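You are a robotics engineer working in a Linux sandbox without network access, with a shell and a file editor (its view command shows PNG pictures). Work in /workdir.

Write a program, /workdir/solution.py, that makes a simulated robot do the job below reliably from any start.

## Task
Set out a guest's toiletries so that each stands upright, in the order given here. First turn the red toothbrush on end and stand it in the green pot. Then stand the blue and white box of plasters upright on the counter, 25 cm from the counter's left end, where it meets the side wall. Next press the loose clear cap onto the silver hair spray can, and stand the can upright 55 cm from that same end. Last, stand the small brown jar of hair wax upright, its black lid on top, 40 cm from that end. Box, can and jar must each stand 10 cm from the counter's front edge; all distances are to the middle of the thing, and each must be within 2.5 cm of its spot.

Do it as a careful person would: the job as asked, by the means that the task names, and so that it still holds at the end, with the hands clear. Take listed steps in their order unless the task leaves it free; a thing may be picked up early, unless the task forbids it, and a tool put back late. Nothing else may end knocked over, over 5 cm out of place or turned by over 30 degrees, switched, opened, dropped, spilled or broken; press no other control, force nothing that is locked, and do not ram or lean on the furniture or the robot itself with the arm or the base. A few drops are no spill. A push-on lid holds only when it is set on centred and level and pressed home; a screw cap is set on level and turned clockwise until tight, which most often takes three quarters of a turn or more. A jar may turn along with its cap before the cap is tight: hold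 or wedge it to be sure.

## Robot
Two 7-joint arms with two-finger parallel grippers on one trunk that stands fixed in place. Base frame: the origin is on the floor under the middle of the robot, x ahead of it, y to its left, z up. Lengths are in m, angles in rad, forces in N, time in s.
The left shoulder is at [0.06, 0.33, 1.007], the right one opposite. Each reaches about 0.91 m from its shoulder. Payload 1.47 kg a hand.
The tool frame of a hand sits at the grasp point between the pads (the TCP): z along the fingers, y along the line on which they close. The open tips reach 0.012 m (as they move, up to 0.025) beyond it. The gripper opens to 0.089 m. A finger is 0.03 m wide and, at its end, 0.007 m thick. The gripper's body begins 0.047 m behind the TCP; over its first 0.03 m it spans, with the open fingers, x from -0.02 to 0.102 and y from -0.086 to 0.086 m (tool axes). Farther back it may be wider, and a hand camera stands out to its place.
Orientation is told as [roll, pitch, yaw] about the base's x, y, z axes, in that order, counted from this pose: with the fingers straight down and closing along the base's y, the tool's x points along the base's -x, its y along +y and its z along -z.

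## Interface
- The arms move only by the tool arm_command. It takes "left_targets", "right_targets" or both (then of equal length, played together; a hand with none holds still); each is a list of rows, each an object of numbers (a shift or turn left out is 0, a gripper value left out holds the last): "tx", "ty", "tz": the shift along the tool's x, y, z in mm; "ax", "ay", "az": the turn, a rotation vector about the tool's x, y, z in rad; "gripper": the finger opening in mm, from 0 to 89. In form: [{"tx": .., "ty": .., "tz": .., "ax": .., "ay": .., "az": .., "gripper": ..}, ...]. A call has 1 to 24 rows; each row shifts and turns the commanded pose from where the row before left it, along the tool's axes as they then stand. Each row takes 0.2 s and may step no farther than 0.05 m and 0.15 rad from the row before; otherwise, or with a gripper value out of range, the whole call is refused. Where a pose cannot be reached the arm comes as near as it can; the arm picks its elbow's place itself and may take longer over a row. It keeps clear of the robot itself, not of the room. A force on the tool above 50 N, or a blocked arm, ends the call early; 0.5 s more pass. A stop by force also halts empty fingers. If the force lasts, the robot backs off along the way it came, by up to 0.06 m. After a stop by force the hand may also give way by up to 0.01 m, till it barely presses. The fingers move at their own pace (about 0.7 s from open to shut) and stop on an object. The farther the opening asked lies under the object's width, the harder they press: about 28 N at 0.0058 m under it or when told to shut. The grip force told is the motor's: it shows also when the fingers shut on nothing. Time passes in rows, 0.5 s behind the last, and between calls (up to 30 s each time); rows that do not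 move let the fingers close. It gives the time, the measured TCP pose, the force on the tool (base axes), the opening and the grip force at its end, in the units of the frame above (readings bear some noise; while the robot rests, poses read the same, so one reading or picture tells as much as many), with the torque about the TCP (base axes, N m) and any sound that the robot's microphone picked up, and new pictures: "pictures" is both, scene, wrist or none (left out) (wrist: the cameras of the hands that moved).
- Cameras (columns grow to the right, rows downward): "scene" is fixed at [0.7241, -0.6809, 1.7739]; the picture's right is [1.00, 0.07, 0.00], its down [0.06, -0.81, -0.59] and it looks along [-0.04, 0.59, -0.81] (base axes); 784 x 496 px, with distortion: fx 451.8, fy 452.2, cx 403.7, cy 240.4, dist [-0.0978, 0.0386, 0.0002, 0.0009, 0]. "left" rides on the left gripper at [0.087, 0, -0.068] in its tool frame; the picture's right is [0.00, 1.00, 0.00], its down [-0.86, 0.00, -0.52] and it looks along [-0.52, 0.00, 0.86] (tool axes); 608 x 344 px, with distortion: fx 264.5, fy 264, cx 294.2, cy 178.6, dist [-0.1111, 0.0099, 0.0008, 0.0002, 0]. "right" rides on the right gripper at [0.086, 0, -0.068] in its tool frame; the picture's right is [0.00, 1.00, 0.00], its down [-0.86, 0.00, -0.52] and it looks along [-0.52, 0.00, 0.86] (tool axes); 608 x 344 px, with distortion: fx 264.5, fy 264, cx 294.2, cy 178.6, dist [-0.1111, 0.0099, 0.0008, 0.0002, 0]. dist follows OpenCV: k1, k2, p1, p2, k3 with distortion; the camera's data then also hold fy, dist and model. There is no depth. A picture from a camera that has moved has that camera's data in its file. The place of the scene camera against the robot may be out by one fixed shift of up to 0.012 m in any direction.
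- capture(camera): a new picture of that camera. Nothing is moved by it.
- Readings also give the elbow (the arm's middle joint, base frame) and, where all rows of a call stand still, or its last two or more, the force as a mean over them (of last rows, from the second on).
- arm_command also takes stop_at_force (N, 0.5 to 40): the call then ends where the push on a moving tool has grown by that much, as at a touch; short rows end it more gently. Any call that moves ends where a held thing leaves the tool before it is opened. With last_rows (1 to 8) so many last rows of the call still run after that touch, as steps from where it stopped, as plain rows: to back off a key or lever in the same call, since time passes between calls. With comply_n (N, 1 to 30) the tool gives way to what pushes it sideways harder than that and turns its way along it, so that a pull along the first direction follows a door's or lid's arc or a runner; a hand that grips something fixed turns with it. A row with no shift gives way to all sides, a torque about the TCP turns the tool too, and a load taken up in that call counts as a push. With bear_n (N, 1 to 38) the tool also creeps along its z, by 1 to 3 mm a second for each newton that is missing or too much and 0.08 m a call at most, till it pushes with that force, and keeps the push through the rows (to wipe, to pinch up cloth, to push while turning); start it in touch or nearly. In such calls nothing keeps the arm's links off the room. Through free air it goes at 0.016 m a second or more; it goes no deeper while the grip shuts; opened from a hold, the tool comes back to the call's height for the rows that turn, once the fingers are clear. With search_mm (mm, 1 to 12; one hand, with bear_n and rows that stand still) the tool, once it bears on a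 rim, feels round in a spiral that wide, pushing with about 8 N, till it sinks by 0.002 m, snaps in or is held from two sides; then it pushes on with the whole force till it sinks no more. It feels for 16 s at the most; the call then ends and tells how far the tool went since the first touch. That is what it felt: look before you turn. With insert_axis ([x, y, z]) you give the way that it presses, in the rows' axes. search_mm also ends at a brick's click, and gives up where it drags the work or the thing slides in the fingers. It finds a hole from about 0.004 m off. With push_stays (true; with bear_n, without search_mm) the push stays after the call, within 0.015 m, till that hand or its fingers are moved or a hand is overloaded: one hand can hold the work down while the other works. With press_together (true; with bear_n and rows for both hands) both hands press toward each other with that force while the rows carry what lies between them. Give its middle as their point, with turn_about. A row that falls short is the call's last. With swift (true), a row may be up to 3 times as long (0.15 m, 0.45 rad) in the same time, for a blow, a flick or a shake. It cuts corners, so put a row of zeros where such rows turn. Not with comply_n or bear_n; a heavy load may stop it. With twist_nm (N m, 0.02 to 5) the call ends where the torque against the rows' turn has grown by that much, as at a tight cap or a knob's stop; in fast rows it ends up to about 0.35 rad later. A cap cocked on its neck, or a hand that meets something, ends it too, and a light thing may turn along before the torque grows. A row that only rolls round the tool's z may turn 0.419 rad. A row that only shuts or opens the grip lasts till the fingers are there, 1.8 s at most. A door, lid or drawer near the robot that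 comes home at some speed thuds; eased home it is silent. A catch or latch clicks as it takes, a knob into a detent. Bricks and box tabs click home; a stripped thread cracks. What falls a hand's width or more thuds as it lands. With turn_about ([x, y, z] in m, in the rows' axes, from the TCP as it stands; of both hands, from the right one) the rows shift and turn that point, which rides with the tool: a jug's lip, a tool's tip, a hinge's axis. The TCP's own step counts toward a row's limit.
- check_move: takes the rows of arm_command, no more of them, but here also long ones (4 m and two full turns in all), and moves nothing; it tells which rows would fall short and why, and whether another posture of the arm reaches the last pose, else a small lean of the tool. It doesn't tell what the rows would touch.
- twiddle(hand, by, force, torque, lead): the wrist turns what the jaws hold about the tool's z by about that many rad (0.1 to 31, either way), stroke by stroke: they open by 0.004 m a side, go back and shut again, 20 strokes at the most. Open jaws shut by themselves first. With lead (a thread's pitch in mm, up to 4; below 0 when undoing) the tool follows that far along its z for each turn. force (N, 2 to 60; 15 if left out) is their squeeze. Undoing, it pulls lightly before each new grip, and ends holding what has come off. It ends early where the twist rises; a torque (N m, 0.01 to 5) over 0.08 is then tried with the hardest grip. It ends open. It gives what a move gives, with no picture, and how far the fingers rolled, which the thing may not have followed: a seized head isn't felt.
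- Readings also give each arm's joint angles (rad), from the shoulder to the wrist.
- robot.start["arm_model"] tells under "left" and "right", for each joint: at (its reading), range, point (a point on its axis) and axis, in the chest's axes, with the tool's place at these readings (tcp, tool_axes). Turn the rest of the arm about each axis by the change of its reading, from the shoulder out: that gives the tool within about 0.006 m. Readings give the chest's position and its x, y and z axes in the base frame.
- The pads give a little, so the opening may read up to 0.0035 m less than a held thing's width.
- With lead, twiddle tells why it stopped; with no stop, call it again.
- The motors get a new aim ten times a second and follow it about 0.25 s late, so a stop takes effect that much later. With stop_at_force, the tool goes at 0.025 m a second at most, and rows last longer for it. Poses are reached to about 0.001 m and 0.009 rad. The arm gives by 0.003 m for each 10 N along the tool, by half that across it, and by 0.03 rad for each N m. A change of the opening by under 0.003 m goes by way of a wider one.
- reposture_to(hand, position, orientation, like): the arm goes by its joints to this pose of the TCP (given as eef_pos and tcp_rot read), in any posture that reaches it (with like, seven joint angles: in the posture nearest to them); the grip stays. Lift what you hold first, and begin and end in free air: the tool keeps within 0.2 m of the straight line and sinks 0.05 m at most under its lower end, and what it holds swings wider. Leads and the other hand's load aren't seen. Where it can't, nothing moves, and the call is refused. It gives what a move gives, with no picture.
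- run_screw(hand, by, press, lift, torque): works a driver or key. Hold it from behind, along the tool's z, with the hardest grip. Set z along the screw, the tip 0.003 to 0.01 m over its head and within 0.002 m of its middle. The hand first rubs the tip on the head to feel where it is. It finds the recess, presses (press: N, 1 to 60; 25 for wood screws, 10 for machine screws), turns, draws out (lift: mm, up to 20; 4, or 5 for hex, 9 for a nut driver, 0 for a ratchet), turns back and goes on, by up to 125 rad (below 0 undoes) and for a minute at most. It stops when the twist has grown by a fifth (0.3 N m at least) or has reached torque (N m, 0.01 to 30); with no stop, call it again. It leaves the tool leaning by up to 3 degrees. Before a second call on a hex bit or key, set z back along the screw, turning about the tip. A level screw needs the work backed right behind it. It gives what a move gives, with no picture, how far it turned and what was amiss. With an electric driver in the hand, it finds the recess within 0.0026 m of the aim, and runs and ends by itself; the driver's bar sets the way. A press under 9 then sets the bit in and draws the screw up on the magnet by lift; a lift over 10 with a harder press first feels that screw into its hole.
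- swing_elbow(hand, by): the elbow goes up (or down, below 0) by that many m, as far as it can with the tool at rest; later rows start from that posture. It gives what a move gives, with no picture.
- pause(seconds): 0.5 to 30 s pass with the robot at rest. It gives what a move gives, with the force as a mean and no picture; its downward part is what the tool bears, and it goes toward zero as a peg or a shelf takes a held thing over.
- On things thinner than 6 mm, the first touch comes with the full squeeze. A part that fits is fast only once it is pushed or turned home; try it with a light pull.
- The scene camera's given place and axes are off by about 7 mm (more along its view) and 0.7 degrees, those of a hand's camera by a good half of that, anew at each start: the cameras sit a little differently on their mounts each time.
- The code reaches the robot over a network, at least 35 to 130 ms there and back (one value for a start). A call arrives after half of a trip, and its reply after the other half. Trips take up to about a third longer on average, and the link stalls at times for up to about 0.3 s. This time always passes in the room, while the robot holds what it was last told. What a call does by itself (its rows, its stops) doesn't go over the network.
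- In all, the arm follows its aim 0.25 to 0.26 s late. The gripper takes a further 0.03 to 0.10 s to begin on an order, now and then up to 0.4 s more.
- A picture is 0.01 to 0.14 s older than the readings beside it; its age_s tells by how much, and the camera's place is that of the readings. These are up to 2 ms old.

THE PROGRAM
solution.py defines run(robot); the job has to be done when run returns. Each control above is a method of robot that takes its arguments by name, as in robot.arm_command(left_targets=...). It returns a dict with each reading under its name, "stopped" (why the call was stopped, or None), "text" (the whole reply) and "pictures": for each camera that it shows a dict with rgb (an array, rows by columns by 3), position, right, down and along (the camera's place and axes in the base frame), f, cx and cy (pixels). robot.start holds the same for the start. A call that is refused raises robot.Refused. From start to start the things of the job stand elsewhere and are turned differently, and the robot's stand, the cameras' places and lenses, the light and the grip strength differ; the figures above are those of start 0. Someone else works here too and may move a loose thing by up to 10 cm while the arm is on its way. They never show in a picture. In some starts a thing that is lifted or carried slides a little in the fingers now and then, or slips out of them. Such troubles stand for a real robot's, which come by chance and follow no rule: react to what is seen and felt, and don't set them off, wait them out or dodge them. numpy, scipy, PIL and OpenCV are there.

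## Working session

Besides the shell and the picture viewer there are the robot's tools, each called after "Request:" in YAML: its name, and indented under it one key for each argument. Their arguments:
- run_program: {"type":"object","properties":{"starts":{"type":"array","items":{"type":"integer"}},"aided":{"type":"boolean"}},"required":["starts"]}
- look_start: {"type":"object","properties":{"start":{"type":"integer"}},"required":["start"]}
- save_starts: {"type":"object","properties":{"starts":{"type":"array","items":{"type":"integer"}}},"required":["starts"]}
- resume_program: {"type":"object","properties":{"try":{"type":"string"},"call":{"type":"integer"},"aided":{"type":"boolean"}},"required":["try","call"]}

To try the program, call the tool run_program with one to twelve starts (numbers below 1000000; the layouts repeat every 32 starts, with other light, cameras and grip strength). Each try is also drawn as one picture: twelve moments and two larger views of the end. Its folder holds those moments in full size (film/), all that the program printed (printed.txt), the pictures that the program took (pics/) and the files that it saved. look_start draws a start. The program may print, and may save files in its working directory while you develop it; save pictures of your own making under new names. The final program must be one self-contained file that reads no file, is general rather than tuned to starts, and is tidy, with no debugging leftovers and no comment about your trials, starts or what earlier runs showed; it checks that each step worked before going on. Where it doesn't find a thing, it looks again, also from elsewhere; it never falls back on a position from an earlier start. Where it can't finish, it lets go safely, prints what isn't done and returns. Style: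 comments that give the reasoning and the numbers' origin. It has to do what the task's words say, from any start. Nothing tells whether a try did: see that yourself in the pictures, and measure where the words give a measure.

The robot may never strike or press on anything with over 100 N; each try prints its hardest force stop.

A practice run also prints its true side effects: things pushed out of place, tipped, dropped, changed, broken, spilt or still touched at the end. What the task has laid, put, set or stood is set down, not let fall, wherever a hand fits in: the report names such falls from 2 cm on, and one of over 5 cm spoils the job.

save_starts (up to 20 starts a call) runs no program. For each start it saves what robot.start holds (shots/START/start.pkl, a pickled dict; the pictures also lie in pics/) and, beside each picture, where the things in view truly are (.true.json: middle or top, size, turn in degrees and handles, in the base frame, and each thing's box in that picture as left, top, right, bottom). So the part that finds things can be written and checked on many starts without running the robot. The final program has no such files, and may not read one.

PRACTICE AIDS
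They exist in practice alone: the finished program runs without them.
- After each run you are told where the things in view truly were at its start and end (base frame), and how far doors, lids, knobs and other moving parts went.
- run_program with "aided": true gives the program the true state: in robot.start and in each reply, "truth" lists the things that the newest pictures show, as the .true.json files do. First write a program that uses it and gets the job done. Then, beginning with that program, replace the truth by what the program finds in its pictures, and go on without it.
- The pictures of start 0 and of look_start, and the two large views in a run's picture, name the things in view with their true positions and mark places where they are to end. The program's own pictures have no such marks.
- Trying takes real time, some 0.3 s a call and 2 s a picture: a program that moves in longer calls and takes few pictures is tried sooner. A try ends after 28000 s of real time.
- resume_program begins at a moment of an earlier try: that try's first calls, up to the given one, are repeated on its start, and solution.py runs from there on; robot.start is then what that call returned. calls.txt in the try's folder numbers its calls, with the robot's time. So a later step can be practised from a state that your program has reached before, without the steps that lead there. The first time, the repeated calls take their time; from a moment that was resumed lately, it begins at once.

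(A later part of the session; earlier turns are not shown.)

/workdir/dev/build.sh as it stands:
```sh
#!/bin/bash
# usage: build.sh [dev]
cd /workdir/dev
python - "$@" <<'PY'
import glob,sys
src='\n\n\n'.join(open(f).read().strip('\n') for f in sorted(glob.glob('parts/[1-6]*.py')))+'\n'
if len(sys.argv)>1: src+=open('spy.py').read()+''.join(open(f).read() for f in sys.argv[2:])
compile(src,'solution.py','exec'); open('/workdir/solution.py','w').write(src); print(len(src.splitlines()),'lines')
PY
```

```bash
cd /workdir/dev; cat parts/60_job.py
```

```text
# ---------------------------------------------------------------------------
# The job
# ---------------------------------------------------------------------------

ATTEMPTS = 10       # for each step
ON_SPOT = 0.018     # of the task's 0.025, the rest is left for the cameras' error
TOUCH = 2.5         # well over the force reading's noise of 0.5
PRESS = 16          # the cap snaps on at 10 to 13; from about 17 on, the pads slide on it


@dataclass
class Goal:
    """Where a held thing is to go. poses(held) gives the hand's end poses and their costs."""
    place: np.ndarray
    poses: object
    rise: float = LIFT      # the way ends this far above, and the rest is felt for
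    into: tuple = ()        # the thing that it goes into or onto


class NoWay(Trouble):
    def __init__(self, name, goal):
        super().__init__(f"neither hand can bring the {name} to its place")
        self.name, self.goal = name, goal


class Job:
    def __init__(self, robot):
        self.world = World(robot)
        self.things = self.world.things
        self.cap_holds = False
        self.cap_in_doubt = False       # it has been lost from sight, and may be upside down

    # --- Goals -------------------------------------------------------------

    def spot(self, name):
        return self.world.counter.place(FROM_EDGE, FROM_WALL[name])

    def onto_spot(self, name):
        """The task's spot or, if something stands close by, a place as near to it as may be."""
        shifts = np.vstack([[0, 0], 0.013 * turn(2, np.arange(8) * np.pi / 4)[:, :2, 0]])

        def poses(held):
            ends = holding_poses(held, self.spot(name) + shifts)
            cost = np.repeat(300 * np.hypot(*shifts.T), len(HEADINGS))
            # The box looks best with its face to the front.
            return ends, cost + (name == "box") * 0.5 * np.abs(np.cos(ends[:, HEADING] - self.world.counter.yaw))
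        return Goal(self.spot(name), poses)

    def aside(self, name, near=None, away=(), any_way_up=False):
        """A place with room all round, off the task's spots and well away from some other
        places, as near as may be to where the thing is or to a given place."""
        from_edge, from_wall = lattice(np.arange(0.08, 0.27, 0.03), np.arange(0.12, 1.05, 0.03)).T
        beside_sink = (from_edge < 0.18) | (from_wall < 0.55)
        places = self.world.counter.place(from_edge[beside_sink], from_wall[beside_sink])
        taken = [thing.centre[:2] for other, thing in self.things.items() if other != name]
        taken += [self.spot(other) for other in FROM_WALL]
        wanted = [0.16 if "brush" in (name, other) else 0.11 for other in self.things if other != name]
        wanted += [0.11] * len(FROM_WALL) + [0.2] * len(away)
        lack = np.clip(wanted - np.linalg.norm(places[:, None] - [*taken, *away], axis=2), 0, None)
        if near is None:
            near = self.holder(name).pose[:2] if self.holder(name) else self.things[name].centre[:2]
        cost = 5 * np.linalg.norm(places - near, axis=1) + 60 * lack.max(1)
        best = np.argsort(cost)[:8]
        leans = (0, *LYING, np.pi) if any_way_up else (0,)
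        # The brush cannot stand, and no hand turns a thing over in one go.
        if name == "brush" or self.upside_down(name):
            leans = LYING

        def poses(held):
            ends = np.vstack([holding_poses(held, places[best], lean=lean) for lean in leans])
            return ends, np.repeat(np.add.outer(np.abs(leans), cost[best]), len(HEADINGS)) + np.abs(ends[:, TILT])
        return Goal(places[best[0]], poses)

    def into_pot(self):
        """Let go upright, the brush would fall against the rim and its foot skid across the pot.
        So it is set in leaning by 0.17 rad, which brings it within 3 mm of the rim."""
        def poses(held):
            ends = []
            for lean in (-0.17, 0.17):
                leaning = holding_poses(held, self.things["pot"].centre[:2], COUNTER_Z + POT_FLOOR, lean)
                # Its foot stands 7 mm off the pot's middle, and its own middle 16 mm farther out.
                leaning[:, :2] += 0.023 * unit((tool_axes(leaning) @ held.up)[:, :2])
                ends.append(leaning)
            ends = np.vstack(ends)
            return ends, np.abs(ends[:, TILT])
        # Its foot passes 25 mm over the rim, which allows for a slide in the fingers.
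        return Goal(self.things["pot"].centre[:2], poses, 2 * HALF["pot"][2] - POT_FLOOR + 0.025, ("pot",))

    def onto_can(self):
        def poses(held):
            ends = holding_poses(held, self.things["can"].centre[:2], COUNTER_Z + CAP_SEAT)
            return ends, np.zeros(len(ends))
        return Goal(self.things["can"].centre[:2], poses, 2 * HALF["can"][2] - CAP_SEAT + 0.025, ("can",))

    # --- Taking hold -------------------------------------------------------

    def upside_down(self, name):
        return name in self.things and self.things[name].up[2] < -0.7

    def holder(self, name):
        return next((hand for hand in self.world.hands if hand.held and hand.held.name == name), None)

    def plan_pick(self, hand, name, goal, without):
        """The best grasp from which the thing can go on to its goal, and the route to above it."""
        thing, world = self.things[name], self.world
        grasps = grasps_of(thing, goal.into)
        gap = grasps[0].opening
        poses = np.array([grasp.pose for grasp in grasps])
        top = thing.centre[2] + thing.depth()
        rise = np.maximum(0.05, top + HOVER + lowest_tip(poses[:, TILT], gap) - poses[:, Z])
        descent = subdivide(np.stack([raised(poses, rise), poses], 1), 0.02, 1)
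        cost = tightness(world.scene(hand, without, near=(name,)).hand_clearance(descent, gap), begins_tight=False)
        cost += [grasp.cost for grasp in grasps]
        ways = plan_travel(world.scene(hand, without), hand, raised(poses, rise), cost, gap, poses[:, None])
        best, tried = (np.inf, None, None), set()
        for total, i, route, joints in ways:
            kind = tuple(np.round(poses[i, HEADING:] * [1, 20, 20]))     # like grasps fare alike
            if kind in tried:
                continue
            tried.add(kind)
            grasp = replace(grasps[i], pose=raised(route[-1], -rise[i]))
            carry = plan_carry(world.scene(hand, (name, *without), reserve=True), hand, joints, grasp.pose,
                               grasp.held, grasp.width, *goal.poses(grasp.held), goal.rise, goal.into)
            if carry and total + carry[0] < best[0]:
                best = total + carry[0], grasp, route
            if len(tried) >= (4 if best[1] else 24):
                break
        return best[1:]

    def expect(self, thing, within):
        """Raise unless a thing was seen where it was, and that close."""
        if thing.name in self.world.missing:
            raise Trouble(f"the {thing.name} is not where it was")
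        now = self.things[thing.name]
        if np.linalg.norm(now.centre - thing.centre) > within or np.trace(now.axes.T @ thing.axes) < 2.9:
            raise Trouble(f"the {thing.name} has moved")
        return now

    def choose(self, name, goal, without=()):
        """Hand, grasp and route to take a thing to its goal, were some others not there; or None."""
        # The hand on whose side the thing and its goal lie gets the first try.
        for hand in self.world.hands[::1 if self.things[name].centre[Y] + goal.place[Y] > -0.1 else -1]:
            self.world.stand_by(self.world.other(hand))
            if hand.twisted:
                self.world.overhead(hand, np.clip(hand.pose[Y], -0.34, 0.2))
            grasp, route = self.plan_pick(hand, name, goal, without)
            if grasp:
                return hand, grasp, route
        return None

    def make_way(self, name, goal):
        """No hand can take a thing to its goal: move it or a neighbour aside, or bring the two closer."""
        if name == "brush":
            goal = self.aside(name)
            if self.choose(name, goal):
                return self.put(name, goal)
        ends = np.array([self.things[name].centre[:2], goal.place])
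        for other in [other for other in self.things if other not in (name, "brush", "pot", *goal.into)]:
            close = np.linalg.norm(ends - self.things[other].centre[:2], axis=1).min() < 0.2
            if close and self.choose(name, goal, without=(other,)):
                steps = len(self.steps_left())
                self.put(other, self.aside(other, away=ends))
                if len(self.steps_left()) > steps:
                    # The neighbour is to go back to its spot next, so this one has to leave first.
                    self.put(name, self.aside(name))
                return None
        if np.linalg.norm(ends[0] - ends[1]) > 0.2 or "can" not in goal.into:
            return self.put(name, self.aside(name, near=goal.place))
        return self.put("can", self.aside("can", near=self.spot("capped can"), away=ends[1:]))

    def pick(self, name, goal):
        self.empty_hands()
        world, thing = self.world, self.things[name]
        choice = self.choose(name, goal)
        if choice is None:
            raise NoWay(name, goal)
        hand, grasp, route = choice

        hand.grip(grasp.opening)
        known = dict(self.things)
        if route[-2, Z] > route[-1, Z] + 0.04:
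            self.go(hand, route[1:-1])
            world.look(hand)
            for other in known.values():
                self.expect(other, 0.02)
            route = route[-2:]
        self.go(hand, route[1:])
        world.look(hand, name)
        for other in known.values():
            self.expect(other, 0.02)

        # The grasp follows what the close look tells.
        now = self.things[name]
        swing = now.axes @ thing.axes.T
        pose = grasp.pose.copy()
        pose[:3] = now.centre + swing @ (pose[:3] - thing.centre)
        pose[HEADING] += np.arctan2(swing[1, 0], swing[0, 0])
        hover = raised(pose, hand.pose[Z] - pose[Z])
        self.go(hand, [hover])
        if name == "cap" and self.cap_in_doubt and now.upright:
            self.feel_for_top(hand, now)
            hand.grip(grasp.opening)
        try:
            self.close_on(hand, now, pose, grasp)
        except Trouble:
            hand.grip(grasp.opening)
            hand.move([hover], 0.02)
            raise
        return hand

    def feel_for_top(self, hand, cap):
        """The clear cap looks the same either way up, so the shut tips feel whether they go into it."""
        hover, inside = hand.pose, hand.pose.copy()
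        inside[:3] = cap.centre - tip_reach(0) * tool_axes(hover)[:, 2]
        inside[Z] = cap.centre[Z] + cap.half[Z] + lowest_tip(hover[TILT], 0) - 0.008
        hand.grip(0)
        self.go(hand, [raised(inside, 0.02)], 0.01)
        closed = hand.feel(inside, TOUCH)
        self.go(hand, [raised(inside, 0.02), hover], 0.01)
        if not closed:
            self.things["cap"] = replace(cap, axes=cap.axes @ turn(1, np.pi))
            raise Trouble("the cap stands upside down")
        self.cap_in_doubt = False

    def close_on(self, hand, thing, pose, grasp):
        if hand.feel(raised(pose, 0.003), 4, 0.01):
            self.world.missing.add(thing.name)
            raise Trouble(f"the hand met something on its way down to the {thing.name}")
        self.world.track(self.world.view(hand), thing.name)
        self.expect(thing, 0.008)
        if thing.name == "brush":
            # Tips that are 3 mm up ride over the thin neck, so they feel for the counter and
            # keep in light touch with it (0.5 mm makes under 2 N).
            hand.grip(grasp.width + 0.007)
            hand.feel(raised(pose, -0.008), 2, 0.002)
            hand.move([raised(hand.pose, -0.0005)])
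        else:
            hand.move([pose])
        hand.grip(0)
        # The pads give by up to 3.5 mm.
        if not max(grasp.width - 0.007, 0.003) < hand.gap < grasp.width + 0.008:
            self.world.missing.add(thing.name)
            raise Trouble(f"the fingers missed the {thing.name}")
        held = grasp.held.moved(pose[:3], tool_axes(pose)).seen_from(*hand.measured())
        held.centre[1] = grasp.held.centre[1]       # the fingers centre it
        hand.held, hand.width = held, hand.gap
        del self.things[thing.name]

    # --- Carrying and setting down -----------------------------------------

    def go(self, hand, route, *steps, **options):
        stopped = hand.move(route, *steps, **options)
        self.check_hold(hand)
        if stopped:
            raise Trouble(f"the {hand.side} arm was stopped: {stopped}")

    def check_hold(self, hand):
        """Raise if the fingers have closed up, as the held thing is gone then."""
        if hand.held and hand.gap < 0.6 * hand.width:
            name = hand.held.name
            self.let_go(hand)
            self.world.missing.add(name)
            raise Trouble(f"the {name} slipped out of the fingers")

    def carry(self, hand, goal):
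        """Bring the held thing over its goal, allowing for slides in the fingers and for things
        that were moved meanwhile. Returns the end pose, which then lies straight below."""
        world = self.world
        for _ in range(5):
            world.stand_by(world.other(hand))
            plan = plan_carry(world.scene(hand), hand, hand.joints, hand.pose, hand.held, hand.width,
                              *goal.poses(hand.held), goal.rise, goal.into)
            if plan is None:
                raise Trouble(f"no way to carry the {hand.held.name}")
            _, route, end = plan
            chosen = np.argmin(np.abs(wrap(goal.poses(hand.held)[0] - end)).sum(1))
            known = dict(self.things)
            self.go(hand, route[1:2], 0.015)
            self.go(hand, route[2:-1], 0.02, 0.1)
            # A thing that has slid down in the fingers meets what is under it early.
            if hand.feel(route[-1], 6, 0.02):
                self.go(hand, [raised(hand.pose, LIFT)], 0.015)
            self.check_hold(hand)
            views = world.look(hand, *goal.into)
            if world.missing.intersection(goal.into):
                raise Trouble(f"the {goal.into[0]} is not where it was")
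            if goal.into:
                # The hand's own camera sees the cap well, but the thin brush only edge on.
                hand.held = fit_in_hand(views[:1 + (hand.held.name == "brush")], hand.held, hand.measured())
            change = wrap(goal.poses(hand.held)[0][chosen] - end)
            shifted = max(np.linalg.norm(self.things[name].centre - known[name].centre) for name in known)
            if np.linalg.norm(change[:2]) < 0.008 and abs(change[TILT]) < 0.06 and shifted < 0.015:
                end = end + change
                self.go(hand, [raised(end, hand.pose[Z] - end[Z])], 0.003, 0.03)
                return end
        raise Trouble(f"the {hand.held.name} does not come to rest over its place")

    def let_go(self, hand):
        """Open the fingers and draw back. The thing is taken to be where it was held."""
        thing = hand.held.moved(*hand.measured())
        hand.grip(hand.width + 0.025)
        hand.held = None
        self.things[thing.name] = thing
        self.world.slant.pop(thing.name, None)
        return thing

    def set_down(self, hand, end, goal):
        """Lower the held thing until it rests, let go, and withdraw."""
        touched = hand.feel(raised(end, -0.03), TOUCH)
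        self.check_hold(hand)
        for name in goal.into:
            # The last chance to see that it was moved meanwhile.
            centre = self.things[name].centre
            self.world.track(self.world.view(self.world.other(hand)), name)
            touched &= name not in self.world.missing and np.linalg.norm(self.things[name].centre - centre) < 0.015
        if not touched or hand.pose[Z] > end[Z] + 0.03:
            hand.move([raised(end, goal.rise)], 0.015)
            raise Trouble(f"the {hand.held.name} did not come down on its place")
        away = withdrawn(hand.pose, hand.held)
        thing = self.let_go(hand)
        self.go(hand, [away], 0.02)
        return thing

    def put(self, name, goal):
        """Move a thing to a goal on the counter, and see that it rests there."""
        hand = self.holder(name) or self.pick(name, goal)
        thing = self.set_down(hand, self.carry(hand, goal), goal)
        self.things[name] = settled(thing)
        self.world.look(hand, name)

    # --- The steps ---------------------------------------------------------

    def pot_brush(self):
        goal = self.into_pot()
        hand = self.holder("brush") or self.pick("brush", goal)
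        self.set_down(hand, self.carry(hand, goal), goal)
        self.see_into_pot(hand)

    def see_into_pot(self, hand):
        """The red handle in the pot shows only from above."""
        world, pot = self.world, self.things["pot"].centre
        world.stand_by(world.other(hand))
        world.overhead(hand, pot[1], world.counter.measure(pot)[0])
        view = world.view(hand)
        world.track(view, "pot")
        world.find([view], ["brush"])

    def stand(self, name):
        for other in [other for other in ("can", "capped can", "cap", "jar", "box") if other in self.things]:
            balls = self.things[other].balls()
            room = (standing(name, self.spot(name)).distance(balls[:, :3].T) - balls[:, 3]).min()
            if other != name and not self.holder(name) and room < -0.004:
                self.put(other, self.aside(other))
        self.put(name, self.aside(name) if self.upside_down(name) else self.onto_spot(name))

    def cap_can(self):
        for name in ("can", "cap", "capped can"):
            if name in self.things and not self.things[name].upright:
                return self.put(name, self.aside(name))
        if "capped can" in self.things:
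            # The cap has come down on the can, or the can has fallen, so it may be loose.
            return self.press_home(self.pick("capped can", self.onto_spot("capped can")))
        goal = self.onto_can()
        hand = self.holder("cap") or self.pick("cap", goal)
        end = self.carry(hand, goal)
        touched = hand.feel(raised(end, -0.025), 3)
        self.check_hold(hand)
        # The cap first meets the can 2 mm above its seat. Far higher up, it is on the dome or the button.
        if not touched or hand.pose[Z] > end[Z] + 0.015:
            self.go(hand, [raised(end, goal.rise)], 0.01)
            raise Trouble("the cap did not go onto the can")
        tool = hand.measured()
        hand.held = standing("capped can", hand.held.moved(*tool).centre).seen_from(*tool)
        del self.things["can"]
        return self.press_home(hand)

    def press_home(self, hand):
        """Press the cap down and try it: it is home if the can's weight of 1.6 N comes up with it."""
        can = standing("can", hand.held.moved(*hand.measured()).centre)
        hand.feel(raised(hand.pose, -0.022), PRESS, 0.001)
        self.check_hold(hand)
        position, axes = hand.measured()
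        hand.held = standing("capped can", can.centre).seen_from(position, axes)
        self.go(hand, [raised(hand.pose, position[Z] + LIFT - hand.pose[Z])], 0.005)
        self.cap_holds = hand.load() > 0.9
        if not self.cap_holds:
            cap = standing("cap", can.centre).moved(CAP_SEAT * UP, np.eye(3))
            hand.held, self.things["can"] = cap.seen_from(position, axes), can
            self.go(hand, [raised(hand.pose, self.onto_can().rise - LIFT)], 0.01)
            raise Trouble("the cap does not hold on the can")

    def stands(self, name):
        thing = self.things.get(name)
        return (thing is not None and thing.upright and name not in self.world.missing
                and np.linalg.norm(thing.centre[:2] - self.spot(name)) < ON_SPOT)

    def steps_left(self):
        steps = [("stand the toothbrush in the pot", self.world.potted, self.pot_brush),
                 ("stand the box on its spot", self.stands("box"), lambda: self.stand("box")),
                 ("press the cap onto the can", self.cap_holds, self.cap_can),
                 ("stand the can on its spot", self.stands("capped can"), lambda: self.stand("capped can")),
                 ("stand the jar on its spot", self.stands("jar"), lambda: self.stand("jar"))]
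        return [(what, action) for what, done, action in steps if not done]

    def empty_hands(self):
        """Put down whatever is held: close by if there is a way, else straight below."""
        for hand in self.world.hands:
            try:
                if hand.held:
                    self.put(hand.held.name, self.aside(hand.held.name, any_way_up=True))
            except Trouble:
                if hand.held:
                    hand.feel(raised(hand.pose, COUNTER_Z - hand.pose[Z]), TOUCH)
                    self.world.missing.add(self.let_go(hand).name)
                    hand.move([raised(hand.pose, 0.06)], 0.02)

    def last_look(self):
        """With both hands clear above the counter, check everything once more."""
        world, (left, right) = self.world, self.world.hands
        self.see_into_pot(right)
        world.stand_by(right)
        world.overhead(left, self.spot("jar")[1])
        view = world.view(left)
        world.missing |= {"box", "capped can", "jar"} - world.track(view)

    def run(self):
        world, attempts = self.world, {}
        world.survey()
        checked = False
        while True:
            if world.missing:
                self.empty_hands()
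                self.cap_holds &= "capped can" not in world.missing
                self.cap_in_doubt |= bool(world.missing & {"cap", "capped can"})
                world.find_missing()
            steps = self.steps_left()
            if checked and not steps:
                return
            what, action = steps[0] if steps else ("check the result", self.last_look)
            attempts[what] = attempts.get(what, 0) + 1
            if attempts[what] > ATTEMPTS:
                raise Stuck(f"too many attempts to {what}")
            try:
                try:
                    action()
                except NoWay as blocked:
                    self.make_way(blocked.name, blocked.goal)
            except Trouble as trouble:
                print(f"Starting anew, as {trouble}.")
                # What fails twice with one grasp is tried with a fresh one.
                if attempts[what] % 2 == 0:
                    self.empty_hands()
            checked = not steps and not world.missing


def run(robot):
    job = Job(robot)
    try:
        job.run()
        print("Done: the toothbrush stands in the pot, and box, capped can and jar stand on their spots.")
    except (Stuck, robot.Refused) as reason:
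        job.empty_hands()
        print(f"Stopped: {reason}. Not done: {'; '.join(what for what, _ in job.steps_left())}.")
```

```bash
cd /workdir/dev; ./build.sh; cp /workdir/solution.py /workdir/dev/final_v1.py; awk 'length>120' /workdir/solution.py | wc -l; grep -n -i -E 'truth|debug|open\(|pickle|start [0-9]|trial run|todo|spy' /workdir/solution.py; python -m pyflakes /workdir/solution.py 2>&1 | head; tail -5 /workdir/solution.py
```

```text
1919 lines
0
python3.13: No module named pyflakes
        job.run()
        print("Done: the toothbrush stands in the pot, and box, capped can and jar stand on their spots.")
    except (Stuck, robot.Refused) as reason:
        job.empty_hands()
        print(f"Stopped: {reason}. Not done: {'; '.join(what for what, _ in job.steps_left())}.")
```

Request:
run_program:
  starts: [174,175,176,177,178,179,180,181,182,185,160,161]
  aided: false

```text
start 174: the program ran to its end; ended at 243 s after 128 calls; force stops 0; side effects: none; picture: runs/038_start174/film.png
truly, at the start (base frame, m): toothbrush middle [0.378, -0.376, 0.824], turned -52.0 degrees; toothbrush pot top [0.517, -0.213, 0.822], turned -175.0 degrees; box of plasters middle [0.356, 0.326, 0.868], turned -40.0 degrees; short counter top [0.715, 0.22, 0.816], turned -90.0 degrees; hair spray can middle [0.386, -0.037, 0.91], turned 55.0 degrees; hair wax tin middle [0.53, 0.13, 0.85], turned -90.0 degrees; spray button middle [0.386, -0.037, 1.013], slid to -0.0 (shut 0.0, open 0.003); wax tin lid middle [0.53, 0.13, 0.88], turned -90.0 degrees; hair spray cap middle [0.53, 0.23, 0.846], turned -90.0 degrees; toothbrush pot middle [0.517, -0.213, 0.866], turned -175.0 degrees
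truly, at the end (base frame, m): toothbrush middle [0.52, -0.187, 0.915], turned 83.0 degrees; toothbrush pot top [0.517, -0.213, 0.822], turned -175.0 degrees; box of plasters middle [0.431, 0.282, 0.868], turned -90.0 degrees; short counter top [0.715, 0.22, 0.816], turned -90.0 degrees; hair spray can middle [0.429, -0.021, 0.91], turned 55.0 degrees; hair wax tin middle [0.43, 0.13, 0.85], turned -90.0 degrees; spray button middle [0.429, -0.021, 1.013], slid to -0.0 (shut 0.0, open 0.003); hair spray cap middle [0.429, -0.021, 0.997], turned -179.0 degrees; wax tin lid middle [0.43, 0.13, 0.88], turned -90.0 degrees; nail brush middle [0.68, 0.13, 0.833], turned -5.0 degrees; sponge middle [0.68, 0.02, 0.832]; toothbrush pot middle [0.517, -0.213, 0.866], turned -175.0 degrees
truly, parts that move: spray button slides from 0 (shut) to 3 (open) mm: -0 at the start, -0 to -0 on the way, -0 at the end; left cupboard door turns from 0 (shut) to 95 (open) degrees: 0 at the start, 0 to 0 on the way, 0 at the end; soap pump slides from 0 (shut) to 15 (open) mm: -0 at the start, -0 to -0 on the way, -0 at the end; top towel drawer slides from 0 (shut) to 400 (open) mm: 0 at the start, 0 to 0 on the way, 0 at the end; second towel drawer slides from 0 (shut) to 400 (open) mm: 0 at the start, 0 to 0 on the way, 0 at the end
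Done: the toothbrush stands in the pot, and box, capped can and jar stand on their spots.

start 175: the program ran to its end; ended at 258 s after 159 calls; force stops 0; side effects: none; picture: runs/038_start175/film.png
truly, at the start (base frame, m): toothbrush middle [0.552, -0.143, 0.824], turned -152.0 degrees; toothbrush pot top [0.516, -0.31, 0.822], turned -89.0 degrees; box of plasters middle [0.45, 0.177, 0.868], turned -40.0 degrees; short counter top [0.765, 0.22, 0.816], turned -90.0 degrees; hair spray can middle [0.497, 0.071, 0.91], turned -19.0 degrees; hair wax tin middle [0.58, 0.13, 0.85], turned -90.0 degrees; spray button middle [0.497, 0.071, 1.013], slid to -0.0 (shut 0.0, open 0.003); toothbrush pot middle [0.516, -0.31, 0.866], turned -89.0 degrees; wax tin lid middle [0.58, 0.13, 0.88], turned -90.0 degrees
truly, at the end (base frame, m): toothbrush middle [0.529, -0.333, 0.916], turned -56.0 degrees; toothbrush pot top [0.516, -0.31, 0.822], turned -89.0 degrees; box of plasters middle [0.479, 0.284, 0.868], turned -90.0 degrees; short counter top [0.765, 0.22, 0.816], turned -90.0 degrees; hair spray can middle [0.477, -0.018, 0.91], turned -5.0 degrees; hair wax tin middle [0.479, 0.133, 0.85], turned -75.0 degrees; spray button middle [0.477, -0.018, 1.013], slid to -0.0 (shut 0.0, open 0.003); hair spray cap middle [0.477, -0.018, 0.997], turned -105.0 degrees; wax tin lid middle [0.479, 0.133, 0.88], turned -75.0 degrees; toothbrush pot middle [0.516, -0.31, 0.866], turned -89.0 degrees; nail brush middle [0.73, 0.13, 0.833], turned -5.0 degrees; sponge middle [0.73, 0.02, 0.832]
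truly, parts that move: spray button slides from 0 (shut) to 3 (open) mm: -0 at the start, -0 to -0 on the way, -0 at the end; soap pump slides from 0 (shut) to 15 (open) mm: -0 at the start, -0 to -0 on the way, -0 at the end; left cupboard door turns from 0 (shut) to 95 (open) degrees: 0 at the start, 0 to 0 on the way, 0 at the end; top towel drawer slides from 0 (shut) to 400 (open) mm: 0 at the start, 0 to 0 on the way, 0 at the end; second towel drawer slides from 0 (shut) to 400 (open) mm: 0 at the start, 0 to 0 on the way, 0 at the end
Starting anew, as the brush has moved.
Done: the toothbrush stands in the pot, and box, capped can and jar stand on their spots.

start 176: the program ran to its end; ended at 237 s after 129 calls; force stops 0; side effects: none; picture: runs/038_start176/film.png
truly, at the start (base frame, m): toothbrush middle [0.443, -0.217, 0.824], turned -6.0 degrees; toothbrush pot top [0.52, -0.324, 0.822], turned 155.0 degrees; box of plasters middle [0.492, 0.426, 0.868], turned -40.0 degrees; short counter top [0.715, 0.22, 0.816], turned -90.0 degrees; hair spray can middle [0.41, -0.013, 0.91], turned -156.0 degrees; hair wax tin middle [0.53, 0.13, 0.85], turned -90.0 degrees; spray button middle [0.41, -0.013, 1.013], slid to -0.0 (shut 0.0, open 0.003); wax tin lid middle [0.53, 0.13, 0.88], turned -90.0 degrees; toothbrush pot middle [0.52, -0.324, 0.866], turned 155.0 degrees; hair spray cap middle [0.53, 0.23, 0.846], turned -90.0 degrees
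truly, at the end (base frame, m): toothbrush middle [0.533, -0.302, 0.916], turned 60.0 degrees; toothbrush pot top [0.52, -0.324, 0.822], turned 155.0 degrees; box of plasters middle [0.429, 0.283, 0.868], turned -90.0 degrees; short counter top [0.715, 0.22, 0.816], turned -90.0 degrees; hair spray can middle [0.427, -0.018, 0.91], turned -156.0 degrees; hair wax tin middle [0.431, 0.132, 0.85], turned -95.0 degrees; spray button middle [0.427, -0.018, 1.013], slid to -0.0 (shut 0.0, open 0.003); hair spray cap middle [0.427, -0.018, 0.997], turned -179.0 degrees; wax tin lid middle [0.431, 0.132, 0.88], turned -95.0 degrees; toothbrush pot middle [0.52, -0.324, 0.866], turned 155.0 degrees; nail brush middle [0.68, 0.13, 0.833], turned -5.0 degrees; sponge middle [0.68, 0.02, 0.832]
truly, parts that move: spray button slides from 0 (shut) to 3 (open) mm: -0 at the start, -0 to -0 on the way, -0 at the end; left cupboard door turns from 0 (shut) to 95 (open) degrees: 0 at the start, 0 to 0 on the way, 0 at the end; soap pump slides from 0 (shut) to 15 (open) mm: -0 at the start, -0 to -0 on the way, -0 at the end; top towel drawer slides from 0 (shut) to 400 (open) mm: 0 at the start, 0 to 0 on the way, 0 at the end; second towel drawer slides from 0 (shut) to 400 (open) mm: 0 at the start, 0 to 0 on the way, 0 at the end
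Done: the toothbrush stands in the pot, and box, capped can and jar stand on their spots.

start 177: the program ran to its end; ended at 233 s after 126 calls; force stops 0; side effects: none; picture: runs/038_start177/film.png
truly, at the start (base frame, m): toothbrush middle [0.47, -0.318, 0.824], turned -175.0 degrees; toothbrush pot top [0.553, -0.206, 0.822], turned 160.0 degrees; box of plasters middle [0.498, 0.451, 0.868], turned -40.0 degrees; short counter top [0.765, 0.22, 0.816], turned -90.0 degrees; hair spray can middle [0.632, 0.013, 0.91], turned 93.0 degrees; hair wax tin middle [0.58, 0.13, 0.85], turned -90.0 degrees; spray button middle [0.632, 0.013, 1.013], slid to -0.0 (shut 0.0, open 0.003); toothbrush pot middle [0.553, -0.206, 0.866], turned 160.0 degrees; wax tin lid middle [0.58, 0.13, 0.88], turned -90.0 degrees; hair spray cap middle [0.58, 0.23, 0.846], turned -90.0 degrees
truly, at the end (base frame, m): toothbrush middle [0.545, -0.181, 0.915], turned 105.0 degrees; toothbrush pot top [0.553, -0.206, 0.822], turned 160.0 degrees; box of plasters middle [0.483, 0.283, 0.868], turned -90.0 degrees; short counter top [0.765, 0.22, 0.816], turned -90.0 degrees; hair spray can middle [0.483, -0.017, 0.91], turned 154.0 degrees; hair wax tin middle [0.481, 0.133, 0.85], turned -90.0 degrees; spray button middle [0.483, -0.017, 1.013], slid to -0.0 (shut 0.0, open 0.003); hair spray cap middle [0.483, -0.017, 0.997], turned 165.0 degrees; wax tin lid middle [0.481, 0.133, 0.88], turned -90.0 degrees; nail brush middle [0.73, 0.13, 0.833], turned -5.0 degrees; sponge middle [0.73, 0.02, 0.832]
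truly, parts that move: spray button slides from 0 (shut) to 3 (open) mm: -0 at the start, -0 to -0 on the way, -0 at the end; left cupboard door turns from 0 (shut) to 95 (open) degrees: 0 at the start, 0 to 0 on the way, 0 at the end; soap pump slides from 0 (shut) to 15 (open) mm: -0 at the start, -0 to -0 on the way, -0 at the end; top towel drawer slides from 0 (shut) to 400 (open) mm: 0 at the start, 0 to 0 on the way, 0 at the end; second towel drawer slides from 0 (shut) to 400 (open) mm: 0 at the start, 0 to 0 on the way, 0 at the end; spray bottle trigger turns from 0 (shut) to 20 (open) degrees: -0 at the start, -0 to -0 on the way, -0 at the end
Done: the toothbrush stands in the pot, and box, capped can and jar stand on their spots.

start 178: the program ran to its end; ended at 244 s after 146 calls; force stops 0; side effects: none; picture: runs/038_start178/film.png
truly, at the start (base frame, m): toothbrush middle [0.573, -0.249, 0.824], turned -148.0 degrees; box of plasters middle [0.551, 0.391, 0.868], turned -40.0 degrees; short counter top [0.815, 0.27, 0.816], turned -90.0 degrees; hair spray can middle [0.452, 0.028, 0.91], turned -80.0 degrees; hair wax tin middle [0.63, 0.18, 0.85], turned -90.0 degrees; spray button middle [0.452, 0.028, 1.013], slid to -0.0 (shut 0.0, open 0.003); wax tin lid middle [0.63, 0.18, 0.88], turned -90.0 degrees
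truly, at the end (base frame, m): toothbrush middle [0.623, -0.074, 0.915], turned 56.0 degrees; toothbrush pot top [0.609, -0.096, 0.822], turned -145.0 degrees; box of plasters middle [0.531, 0.332, 0.868], turned -90.0 degrees; short counter top [0.815, 0.27, 0.816], turned -90.0 degrees; hair spray can middle [0.53, 0.029, 0.91], turned -79.0 degrees; hair wax tin middle [0.532, 0.177, 0.85], turned -60.0 degrees; spray button middle [0.53, 0.029, 1.013], slid to -0.0 (shut 0.0, open 0.003); hair spray cap middle [0.53, 0.029, 0.997], turned -102.0 degrees; wax tin lid middle [0.532, 0.177, 0.88], turned -60.0 degrees; nail brush middle [0.78, 0.18, 0.833], turned -5.0 degrees; toothbrush pot middle [0.609, -0.096, 0.866], turned -145.0 degrees; sponge middle [0.78, 0.07, 0.832]
truly, parts that move: spray button slides from 0 (shut) to 3 (open) mm: -0 at the start, -0 to -0 on the way, -0 at the end; left cupboard door turns from 0 (shut) to 95 (open) degrees: 0 at the start, 0 to 0 on the way, 0 at the end; soap pump slides from 0 (shut) to 15 (open) mm: -0 at the start, -0 to -0 on the way, -0 at the end; top towel drawer slides from 0 (shut) to 400 (open) mm: 0 at the start, 0 to 0 on the way, 0 at the end; second towel drawer slides from 0 (shut) to 400 (open) mm: 0 at the start, 0 to 0 on the way, 0 at the end
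Starting anew, as the brush slipped out of the fingers.
Done: the toothbrush stands in the pot, and box, capped can and jar stand on their spots.

start 179: the program ran to its end; ended at 248 s after 138 calls; force stops 0; side effects: none; picture: runs/038_start179/film.png
truly, at the start (base frame, m): toothbrush middle [0.533, -0.362, 0.824], turned 119.0 degrees; toothbrush pot top [0.595, -0.191, 0.822], turned -157.0 degrees; box of plasters middle [0.54, 0.501, 0.868], turned -40.0 degrees; short counter top [0.765, 0.27, 0.816], turned -90.0 degrees; hair spray can middle [0.527, 0.082, 0.91], turned 70.0 degrees; hair wax tin middle [0.58, 0.18, 0.85], turned -90.0 degrees; spray button middle [0.527, 0.082, 1.013], slid to -0.0 (shut 0.0, open 0.003); wax tin lid middle [0.58, 0.18, 0.88], turned -90.0 degrees; hair spray cap middle [0.58, 0.28, 0.846], turned -90.0 degrees; toothbrush pot middle [0.595, -0.191, 0.866], turned -157.0 degrees
truly, at the end (base frame, m): toothbrush middle [0.602, -0.166, 0.915], turned 76.0 degrees; toothbrush pot top [0.595, -0.191, 0.822], turned -157.0 degrees; box of plasters middle [0.482, 0.323, 0.868], turned -90.0 degrees; short counter top [0.765, 0.27, 0.816], turned -90.0 degrees; hair spray can middle [0.484, 0.034, 0.91], turned 70.0 degrees; hair wax tin middle [0.484, 0.182, 0.85], turned -90.0 degrees; spray button middle [0.484, 0.034, 1.013], slid to -0.0 (shut 0.0, open 0.003); hair spray cap middle [0.484, 0.034, 0.997], turned -179.0 degrees; wax tin lid middle [0.484, 0.182, 0.88], turned -90.0 degrees; nail brush middle [0.73, 0.18, 0.833], turned -5.0 degrees; sponge middle [0.73, 0.07, 0.832]
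truly, parts that move: spray button slides from 0 (shut) to 3 (open) mm: -0 at the start, -0 to -0 on the way, -0 at the end; left cupboard door turns from 0 (shut) to 95 (open) degrees: 0 at the start, 0 to 0 on the way, 0 at the end; drain stopper slides from 0 (shut) to 11 (open) mm: -0 at the start, -0 to -0 on the way, -0 at the end; soap pump slides from 0 (shut) to 15 (open) mm: -0 at the start, -0 to -0 on the way, -0 at the end; top towel drawer slides from 0 (shut) to 400 (open) mm: 0 at the start, 0 to 0 on the way, 0 at the end; second towel drawer slides from 0 (shut) to 400 (open) mm: 0 at the start, 0 to 0 on the way, 0 at the end
Starting anew, as the box has moved.
Done: the toothbrush stands in the pot, and box, capped can and jar stand on their spots.

start 180: the program ran to its end; ended at 237 s after 128 calls; force stops 0; side effects: none; picture: runs/038_start180/film.png
truly, at the start (base frame, m): toothbrush middle [0.474, -0.263, 0.824], turned 114.0 degrees; toothbrush pot top [0.601, -0.283, 0.822], turned 57.0 degrees; box of plasters middle [0.416, 0.337, 0.868], turned -40.0 degrees; short counter top [0.765, 0.22, 0.816], turned -90.0 degrees; hair spray can middle [0.432, -0.004, 0.91], turned -139.0 degrees; hair wax tin middle [0.58, 0.13, 0.85], turned -90.0 degrees; spray button middle [0.432, -0.004, 1.013], slid to -0.0 (shut 0.0, open 0.003); wax tin lid middle [0.58, 0.13, 0.88], turned -90.0 degrees; hair spray cap middle [0.58, 0.23, 0.846], turned -90.0 degrees; toothbrush pot middle [0.601, -0.283, 0.866], turned 57.0 degrees
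truly, at the end (base frame, m): toothbrush middle [0.623, -0.27, 0.916], turned 38.0 degrees; toothbrush pot top [0.601, -0.283, 0.822], turned 57.0 degrees; box of plasters middle [0.482, 0.282, 0.868], turned -90.0 degrees; short counter top [0.765, 0.22, 0.816], turned -90.0 degrees; hair spray can middle [0.482, -0.02, 0.91], turned -139.0 degrees; hair wax tin middle [0.481, 0.129, 0.85], turned -90.0 degrees; spray button middle [0.482, -0.02, 1.013], slid to -0.0 (shut 0.0, open 0.003); hair spray cap middle [0.482, -0.02, 0.997], turned -180.0 degrees; wax tin lid middle [0.481, 0.129, 0.88], turned -90.0 degrees; nail brush middle [0.73, 0.13, 0.833], turned -5.0 degrees; sponge middle [0.73, 0.02, 0.832]
truly, parts that move: spray button slides from 0 (shut) to 3 (open) mm: -0 at the start, -0 to -0 on the way, -0 at the end; left cupboard door turns from 0 (shut) to 95 (open) degrees: 0 at the start, 0 to 0 on the way, 0 at the end; soap pump slides from 0 (shut) to 15 (open) mm: -0 at the start, -0 to -0 on the way, -0 at the end; drain stopper slides from 0 (shut) to 11 (open) mm: -0 at the start, -0 to -0 on the way, -0 at the end; top towel drawer slides from 0 (shut) to 400 (open) mm: 0 at the start, 0 to 0 on the way, 0 at the end; second towel drawer slides from 0 (shut) to 400 (open) mm: 0 at the start, 0 to 0 on the way, 0 at the end
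Done: the toothbrush stands in the pot, and box, capped can and jar stand on their spots.

start 181: the program ran to its end; ended at 252 s after 129 calls; force stops 0; side effects: none; picture: runs/038_start181/film.png
truly, at the start (base frame, m): toothbrush middle [0.442, -0.184, 0.824], turned -65.0 degrees; box of plasters middle [0.504, 0.253, 0.868], turned -40.0 degrees; short counter top [0.765, 0.27, 0.816], turned -90.0 degrees; hair spray can middle [0.51, 0.033, 0.91], turned -167.0 degrees; hair wax tin middle [0.58, 0.18, 0.85], turned -90.0 degrees; spray button middle [0.51, 0.033, 1.013], slid to -0.0 (shut 0.0, open 0.003); toothbrush pot middle [0.568, -0.051, 0.866], turned 175.0 degrees; wax tin lid middle [0.58, 0.18, 0.88], turned -90.0 degrees; hair spray cap middle [0.58, 0.28, 0.846], turned -90.0 degrees
truly, at the end (base frame, m): toothbrush middle [0.554, -0.029, 0.916], turned 120.0 degrees; toothbrush pot top [0.568, -0.051, 0.822], turned 175.0 degrees; box of plasters middle [0.478, 0.338, 0.868], turned -90.0 degrees; short counter top [0.765, 0.27, 0.816], turned -90.0 degrees; hair spray can middle [0.478, 0.032, 0.91], turned -151.0 degrees; hair wax tin middle [0.479, 0.181, 0.85], turned -90.0 degrees; spray button middle [0.478, 0.032, 1.013], slid to -0.0 (shut 0.0, open 0.003); hair spray cap middle [0.478, 0.032, 0.997], turned -90.0 degrees; wax tin lid middle [0.479, 0.181, 0.88], turned -90.0 degrees; toothbrush pot middle [0.568, -0.051, 0.866], turned 175.0 degrees; nail brush middle [0.73, 0.18, 0.833], turned -5.0 degrees; sponge middle [0.73, 0.07, 0.832]
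truly, parts that move: spray button slides from 0 (shut) to 3 (open) mm: -0 at the start, -0 to -0 on the way, -0 at the end; left cupboard door turns from 0 (shut) to 95 (open) degrees: 0 at the start, 0 to 0 on the way, 0 at the end; soap pump slides from 0 (shut) to 15 (open) mm: -0 at the start, -0 to -0 on the way, -0 at the end; top towel drawer slides from 0 (shut) to 400 (open) mm: 0 at the start, 0 to 0 on the way, 0 at the end; second towel drawer slides from 0 (shut) to 400 (open) mm: 0 at the start, 0 to 0 on the way, 0 at the end
Done: the toothbrush stands in the pot, and box, capped can and jar stand on their spots.

start 182: the program ran to its end; ended at 233 s after 129 calls; force stops 0; side effects: none; picture: runs/038_start182/film.png
truly, at the start (base frame, m): toothbrush middle [0.467, -0.377, 0.824], turned 78.0 degrees; toothbrush pot top [0.564, -0.278, 0.822], turned 101.0 degrees; box of plasters middle [0.527, 0.397, 0.868], turned -40.0 degrees; short counter top [0.715, 0.22, 0.816], turned -90.0 degrees; hair spray can middle [0.433, -0.054, 0.91], turned 82.0 degrees; hair wax tin middle [0.53, 0.13, 0.85], turned -90.0 degrees; spray button middle [0.433, -0.054, 1.013], slid to -0.0 (shut 0.0, open 0.003); wax tin lid middle [0.53, 0.13, 0.88], turned -90.0 degrees; hair spray cap middle [0.53, 0.23, 0.846], turned -90.0 degrees; toothbrush pot middle [0.564, -0.278, 0.866], turned 101.0 degrees
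truly, at the end (base frame, m): toothbrush middle [0.573, -0.254, 0.916], turned 76.0 degrees; toothbrush pot top [0.564, -0.278, 0.822], turned 100.0 degrees; box of plasters middle [0.431, 0.281, 0.868], turned -90.0 degrees; short counter top [0.715, 0.22, 0.816], turned -90.0 degrees; hair spray can middle [0.431, -0.02, 0.91], turned 82.0 degrees; hair wax tin middle [0.431, 0.129, 0.85], turned -90.0 degrees; spray button middle [0.431, -0.02, 1.013], slid to -0.0 (shut 0.0, open 0.003); hair spray cap middle [0.431, -0.02, 0.997], turned -180.0 degrees; wax tin lid middle [0.431, 0.129, 0.88], turned -90.0 degrees; nail brush middle [0.68, 0.13, 0.833], turned -5.0 degrees; sponge middle [0.68, 0.02, 0.832]; toothbrush pot middle [0.564, -0.278, 0.866], turned 100.0 degrees
truly, parts that move: spray button slides from 0 (shut) to 3 (open) mm: -0 at the start, -0 to -0 on the way, -0 at the end; left cupboard door turns from 0 (shut) to 95 (open) degrees: 0 at the start, 0 to 0 on the way, 0 at the end; drain stopper slides from 0 (shut) to 11 (open) mm: -0 at the start, -0 to -0 on the way, -0 at the end; soap pump slides from 0 (shut) to 15 (open) mm: -0 at the start, -0 to -0 on the way, -0 at the end; top towel drawer slides from 0 (shut) to 400 (open) mm: 0 at the start, 0 to 0 on the way, 0 at the end; second towel drawer slides from 0 (shut) to 400 (open) mm: 0 at the start, 0 to 0 on the way, 0 at the end
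Done: the toothbrush stands in the pot, and box, capped can and jar stand on their spots.

start 185: the program ran to its end; ended at 231 s after 125 calls; force stops 0; side effects: none; picture: runs/038_start185/film.png
truly, at the start (base frame, m): toothbrush middle [0.405, -0.147, 0.824], turned 91.0 degrees; toothbrush pot top [0.409, -0.368, 0.822], turned 78.0 degrees; box of plasters middle [0.414, 0.21, 0.868], turned -40.0 degrees; short counter top [0.715, 0.22, 0.816], turned -90.0 degrees; hair spray can middle [0.575, -0.067, 0.91], turned -10.0 degrees; hair wax tin middle [0.53, 0.13, 0.85], turned -90.0 degrees; spray button middle [0.575, -0.067, 1.013], slid to -0.0 (shut 0.0, open 0.003); wax tin lid middle [0.53, 0.13, 0.88], turned -90.0 degrees; hair spray cap middle [0.53, 0.23, 0.846], turned -90.0 degrees; toothbrush pot middle [0.409, -0.368, 0.866], turned 78.0 degrees; nail brush middle [0.68, 0.13, 0.833], turned -5.0 degrees
truly, at the end (base frame, m): toothbrush middle [0.388, -0.382, 0.916], turned -149.0 degrees; toothbrush pot top [0.409, -0.368, 0.822], turned 78.0 degrees; box of plasters middle [0.431, 0.286, 0.868], turned -91.0 degrees; short counter top [0.715, 0.22, 0.816], turned -90.0 degrees; hair spray can middle [0.429, -0.019, 0.91], turned 5.0 degrees; hair wax tin middle [0.43, 0.132, 0.85], turned -90.0 degrees; spray button middle [0.429, -0.019, 1.013], slid to -0.0 (shut 0.0, open 0.003); hair spray cap middle [0.429, -0.019, 0.997], turned 121.0 degrees; wax tin lid middle [0.43, 0.132, 0.88], turned -90.0 degrees; toothbrush pot middle [0.409, -0.368, 0.866], turned 78.0 degrees; nail brush middle [0.68, 0.13, 0.833], turned -5.0 degrees; sponge middle [0.68, 0.02, 0.832]
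truly, parts that move: spray button slides from 0 (shut) to 3 (open) mm: -0 at the start, -0 to -0 on the way, -0 at the end; left cupboard door turns from 0 (shut) to 95 (open) degrees: 0 at the start, 0 to 0 on the way, 0 at the end; top towel drawer slides from 0 (shut) to 400 (open) mm: 0 at the start, 0 to 0 on the way, 0 at the end; second towel drawer slides from 0 (shut) to 400 (open) mm: 0 at the start, 0 to 0 on the way, 0 at the end; soap pump slides from 0 (shut) to 15 (open) mm: -0 at the start, -0 to -0 on the way, -0 at the end
Done: the toothbrush stands in the pot, and box, capped can and jar stand on their spots.

start 160: the program ran to its end; ended at 260 s after 129 calls; force stops 0; side effects: none; picture: runs/038_start160/film.png
truly, at the start (base frame, m): toothbrush middle [0.555, -0.188, 0.824], turned -165.0 degrees; toothbrush pot top [0.521, -0.435, 0.822], turned 84.0 degrees; box of plasters middle [0.568, 0.338, 0.868], turned -40.0 degrees; short counter top [0.815, 0.17, 0.816], turned -90.0 degrees; hair spray can middle [0.645, -0.111, 0.91], turned -167.0 degrees; hair wax tin middle [0.63, 0.08, 0.85], turned -90.0 degrees; spray button middle [0.645, -0.111, 1.013], slid to -0.0 (shut 0.0, open 0.003); wax tin lid middle [0.63, 0.08, 0.88], turned -90.0 degrees; toothbrush pot middle [0.521, -0.435, 0.866], turned 84.0 degrees; hair spray cap middle [0.63, 0.18, 0.846], turned -90.0 degrees
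truly, at the end (base frame, m): toothbrush middle [0.522, -0.461, 0.916], turned -87.0 degrees; toothbrush pot top [0.521, -0.435, 0.822], turned 84.0 degrees; box of plasters middle [0.529, 0.229, 0.868], turned -90.0 degrees; short counter top [0.815, 0.17, 0.816], turned -90.0 degrees; hair spray can middle [0.528, -0.067, 0.91], turned -167.0 degrees; hair wax tin middle [0.529, 0.082, 0.85], turned -90.0 degrees; spray button middle [0.528, -0.067, 1.013], slid to -0.0 (shut 0.0, open 0.003); hair spray cap middle [0.528, -0.067, 0.997], turned 144.0 degrees; wax tin lid middle [0.529, 0.082, 0.88], turned -90.0 degrees; toothbrush pot middle [0.521, -0.435, 0.866], turned 84.0 degrees; nail brush middle [0.78, 0.08, 0.833], turned -5.0 degrees; sponge middle [0.78, -0.03, 0.832]
truly, parts that move: spray button slides from 0 (shut) to 3 (open) mm: -0 at the start, -0 to -0 on the way, -0 at the end; left cupboard door turns from 0 (shut) to 95 (open) degrees: 0 at the start, 0 to 0 on the way, 0 at the end; top towel drawer slides from 0 (shut) to 400 (open) mm: 0 at the start, 0 to 0 on the way, 0 at the end; second towel drawer slides from 0 (shut) to 400 (open) mm: 0 at the start, 0 to 0 on the way, 0 at the end; soap pump slides from 0 (shut) to 15 (open) mm: -0 at the start, -0 to -0 on the way, -0 at the end
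Done: the toothbrush stands in the pot, and box, capped can and jar stand on their spots.

start 161: the program ran to its end; ended at 233 s after 125 calls; force stops 0; side effects: none; picture: runs/038_start161/film.png
truly, at the start (base frame, m): toothbrush middle [0.47, -0.477, 0.824], turned 96.0 degrees; toothbrush pot top [0.525, -0.303, 0.822], turned 18.0 degrees; box of plasters middle [0.409, 0.427, 0.868], turned -40.0 degrees; short counter top [0.765, 0.17, 0.816], turned -90.0 degrees; hair spray can middle [0.552, -0.012, 0.91], turned -64.0 degrees; hair wax tin middle [0.58, 0.08, 0.85], turned -90.0 degrees; spray button middle [0.552, -0.012, 1.013], slid to -0.0 (shut 0.0, open 0.003); toothbrush pot middle [0.525, -0.303, 0.866], turned 18.0 degrees; wax tin lid middle [0.58, 0.08, 0.88], turned -90.0 degrees; hair spray cap middle [0.58, 0.18, 0.846], turned -90.0 degrees
truly, at the end (base frame, m): toothbrush middle [0.512, -0.281, 0.915], turned 119.0 degrees; toothbrush pot top [0.525, -0.303, 0.822], turned 18.0 degrees; box of plasters middle [0.478, 0.229, 0.868], turned -90.0 degrees; short counter top [0.765, 0.17, 0.816], turned -90.0 degrees; hair spray can middle [0.478, -0.07, 0.91], turned -63.0 degrees; hair wax tin middle [0.479, 0.081, 0.85], turned -75.0 degrees; spray button middle [0.478, -0.07, 1.013], slid to -0.0 (shut 0.0, open 0.003); hair spray cap middle [0.478, -0.07, 0.997], turned 18.0 degrees; wax tin lid middle [0.479, 0.081, 0.88], turned -75.0 degrees; toothbrush pot middle [0.525, -0.303, 0.866], turned 18.0 degrees; nail brush middle [0.73, 0.08, 0.833], turned -5.0 degrees; sponge middle [0.73, -0.03, 0.832]
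truly, parts that move: spray button slides from 0 (shut) to 3 (open) mm: -0 at the start, -0 to -0 on the way, -0 at the end; left cupboard door turns from 0 (shut) to 95 (open) degrees: 0 at the start, 0 to 0 on the way, 0 at the end; soap pump slides from 0 (shut) to 15 (open) mm: -0 at the start, -0 to -0 on the way, -0 at the end; top towel drawer slides from 0 (shut) to 400 (open) mm: 0 at the start, 0 to 0 on the way, 0 at the end; second towel drawer slides from 0 (shut) to 400 (open) mm: 0 at the start, 0 to 0 on the way, 0 at the end
Done: the toothbrush stands in the pot, and box, capped can and jar stand on their spots.
```

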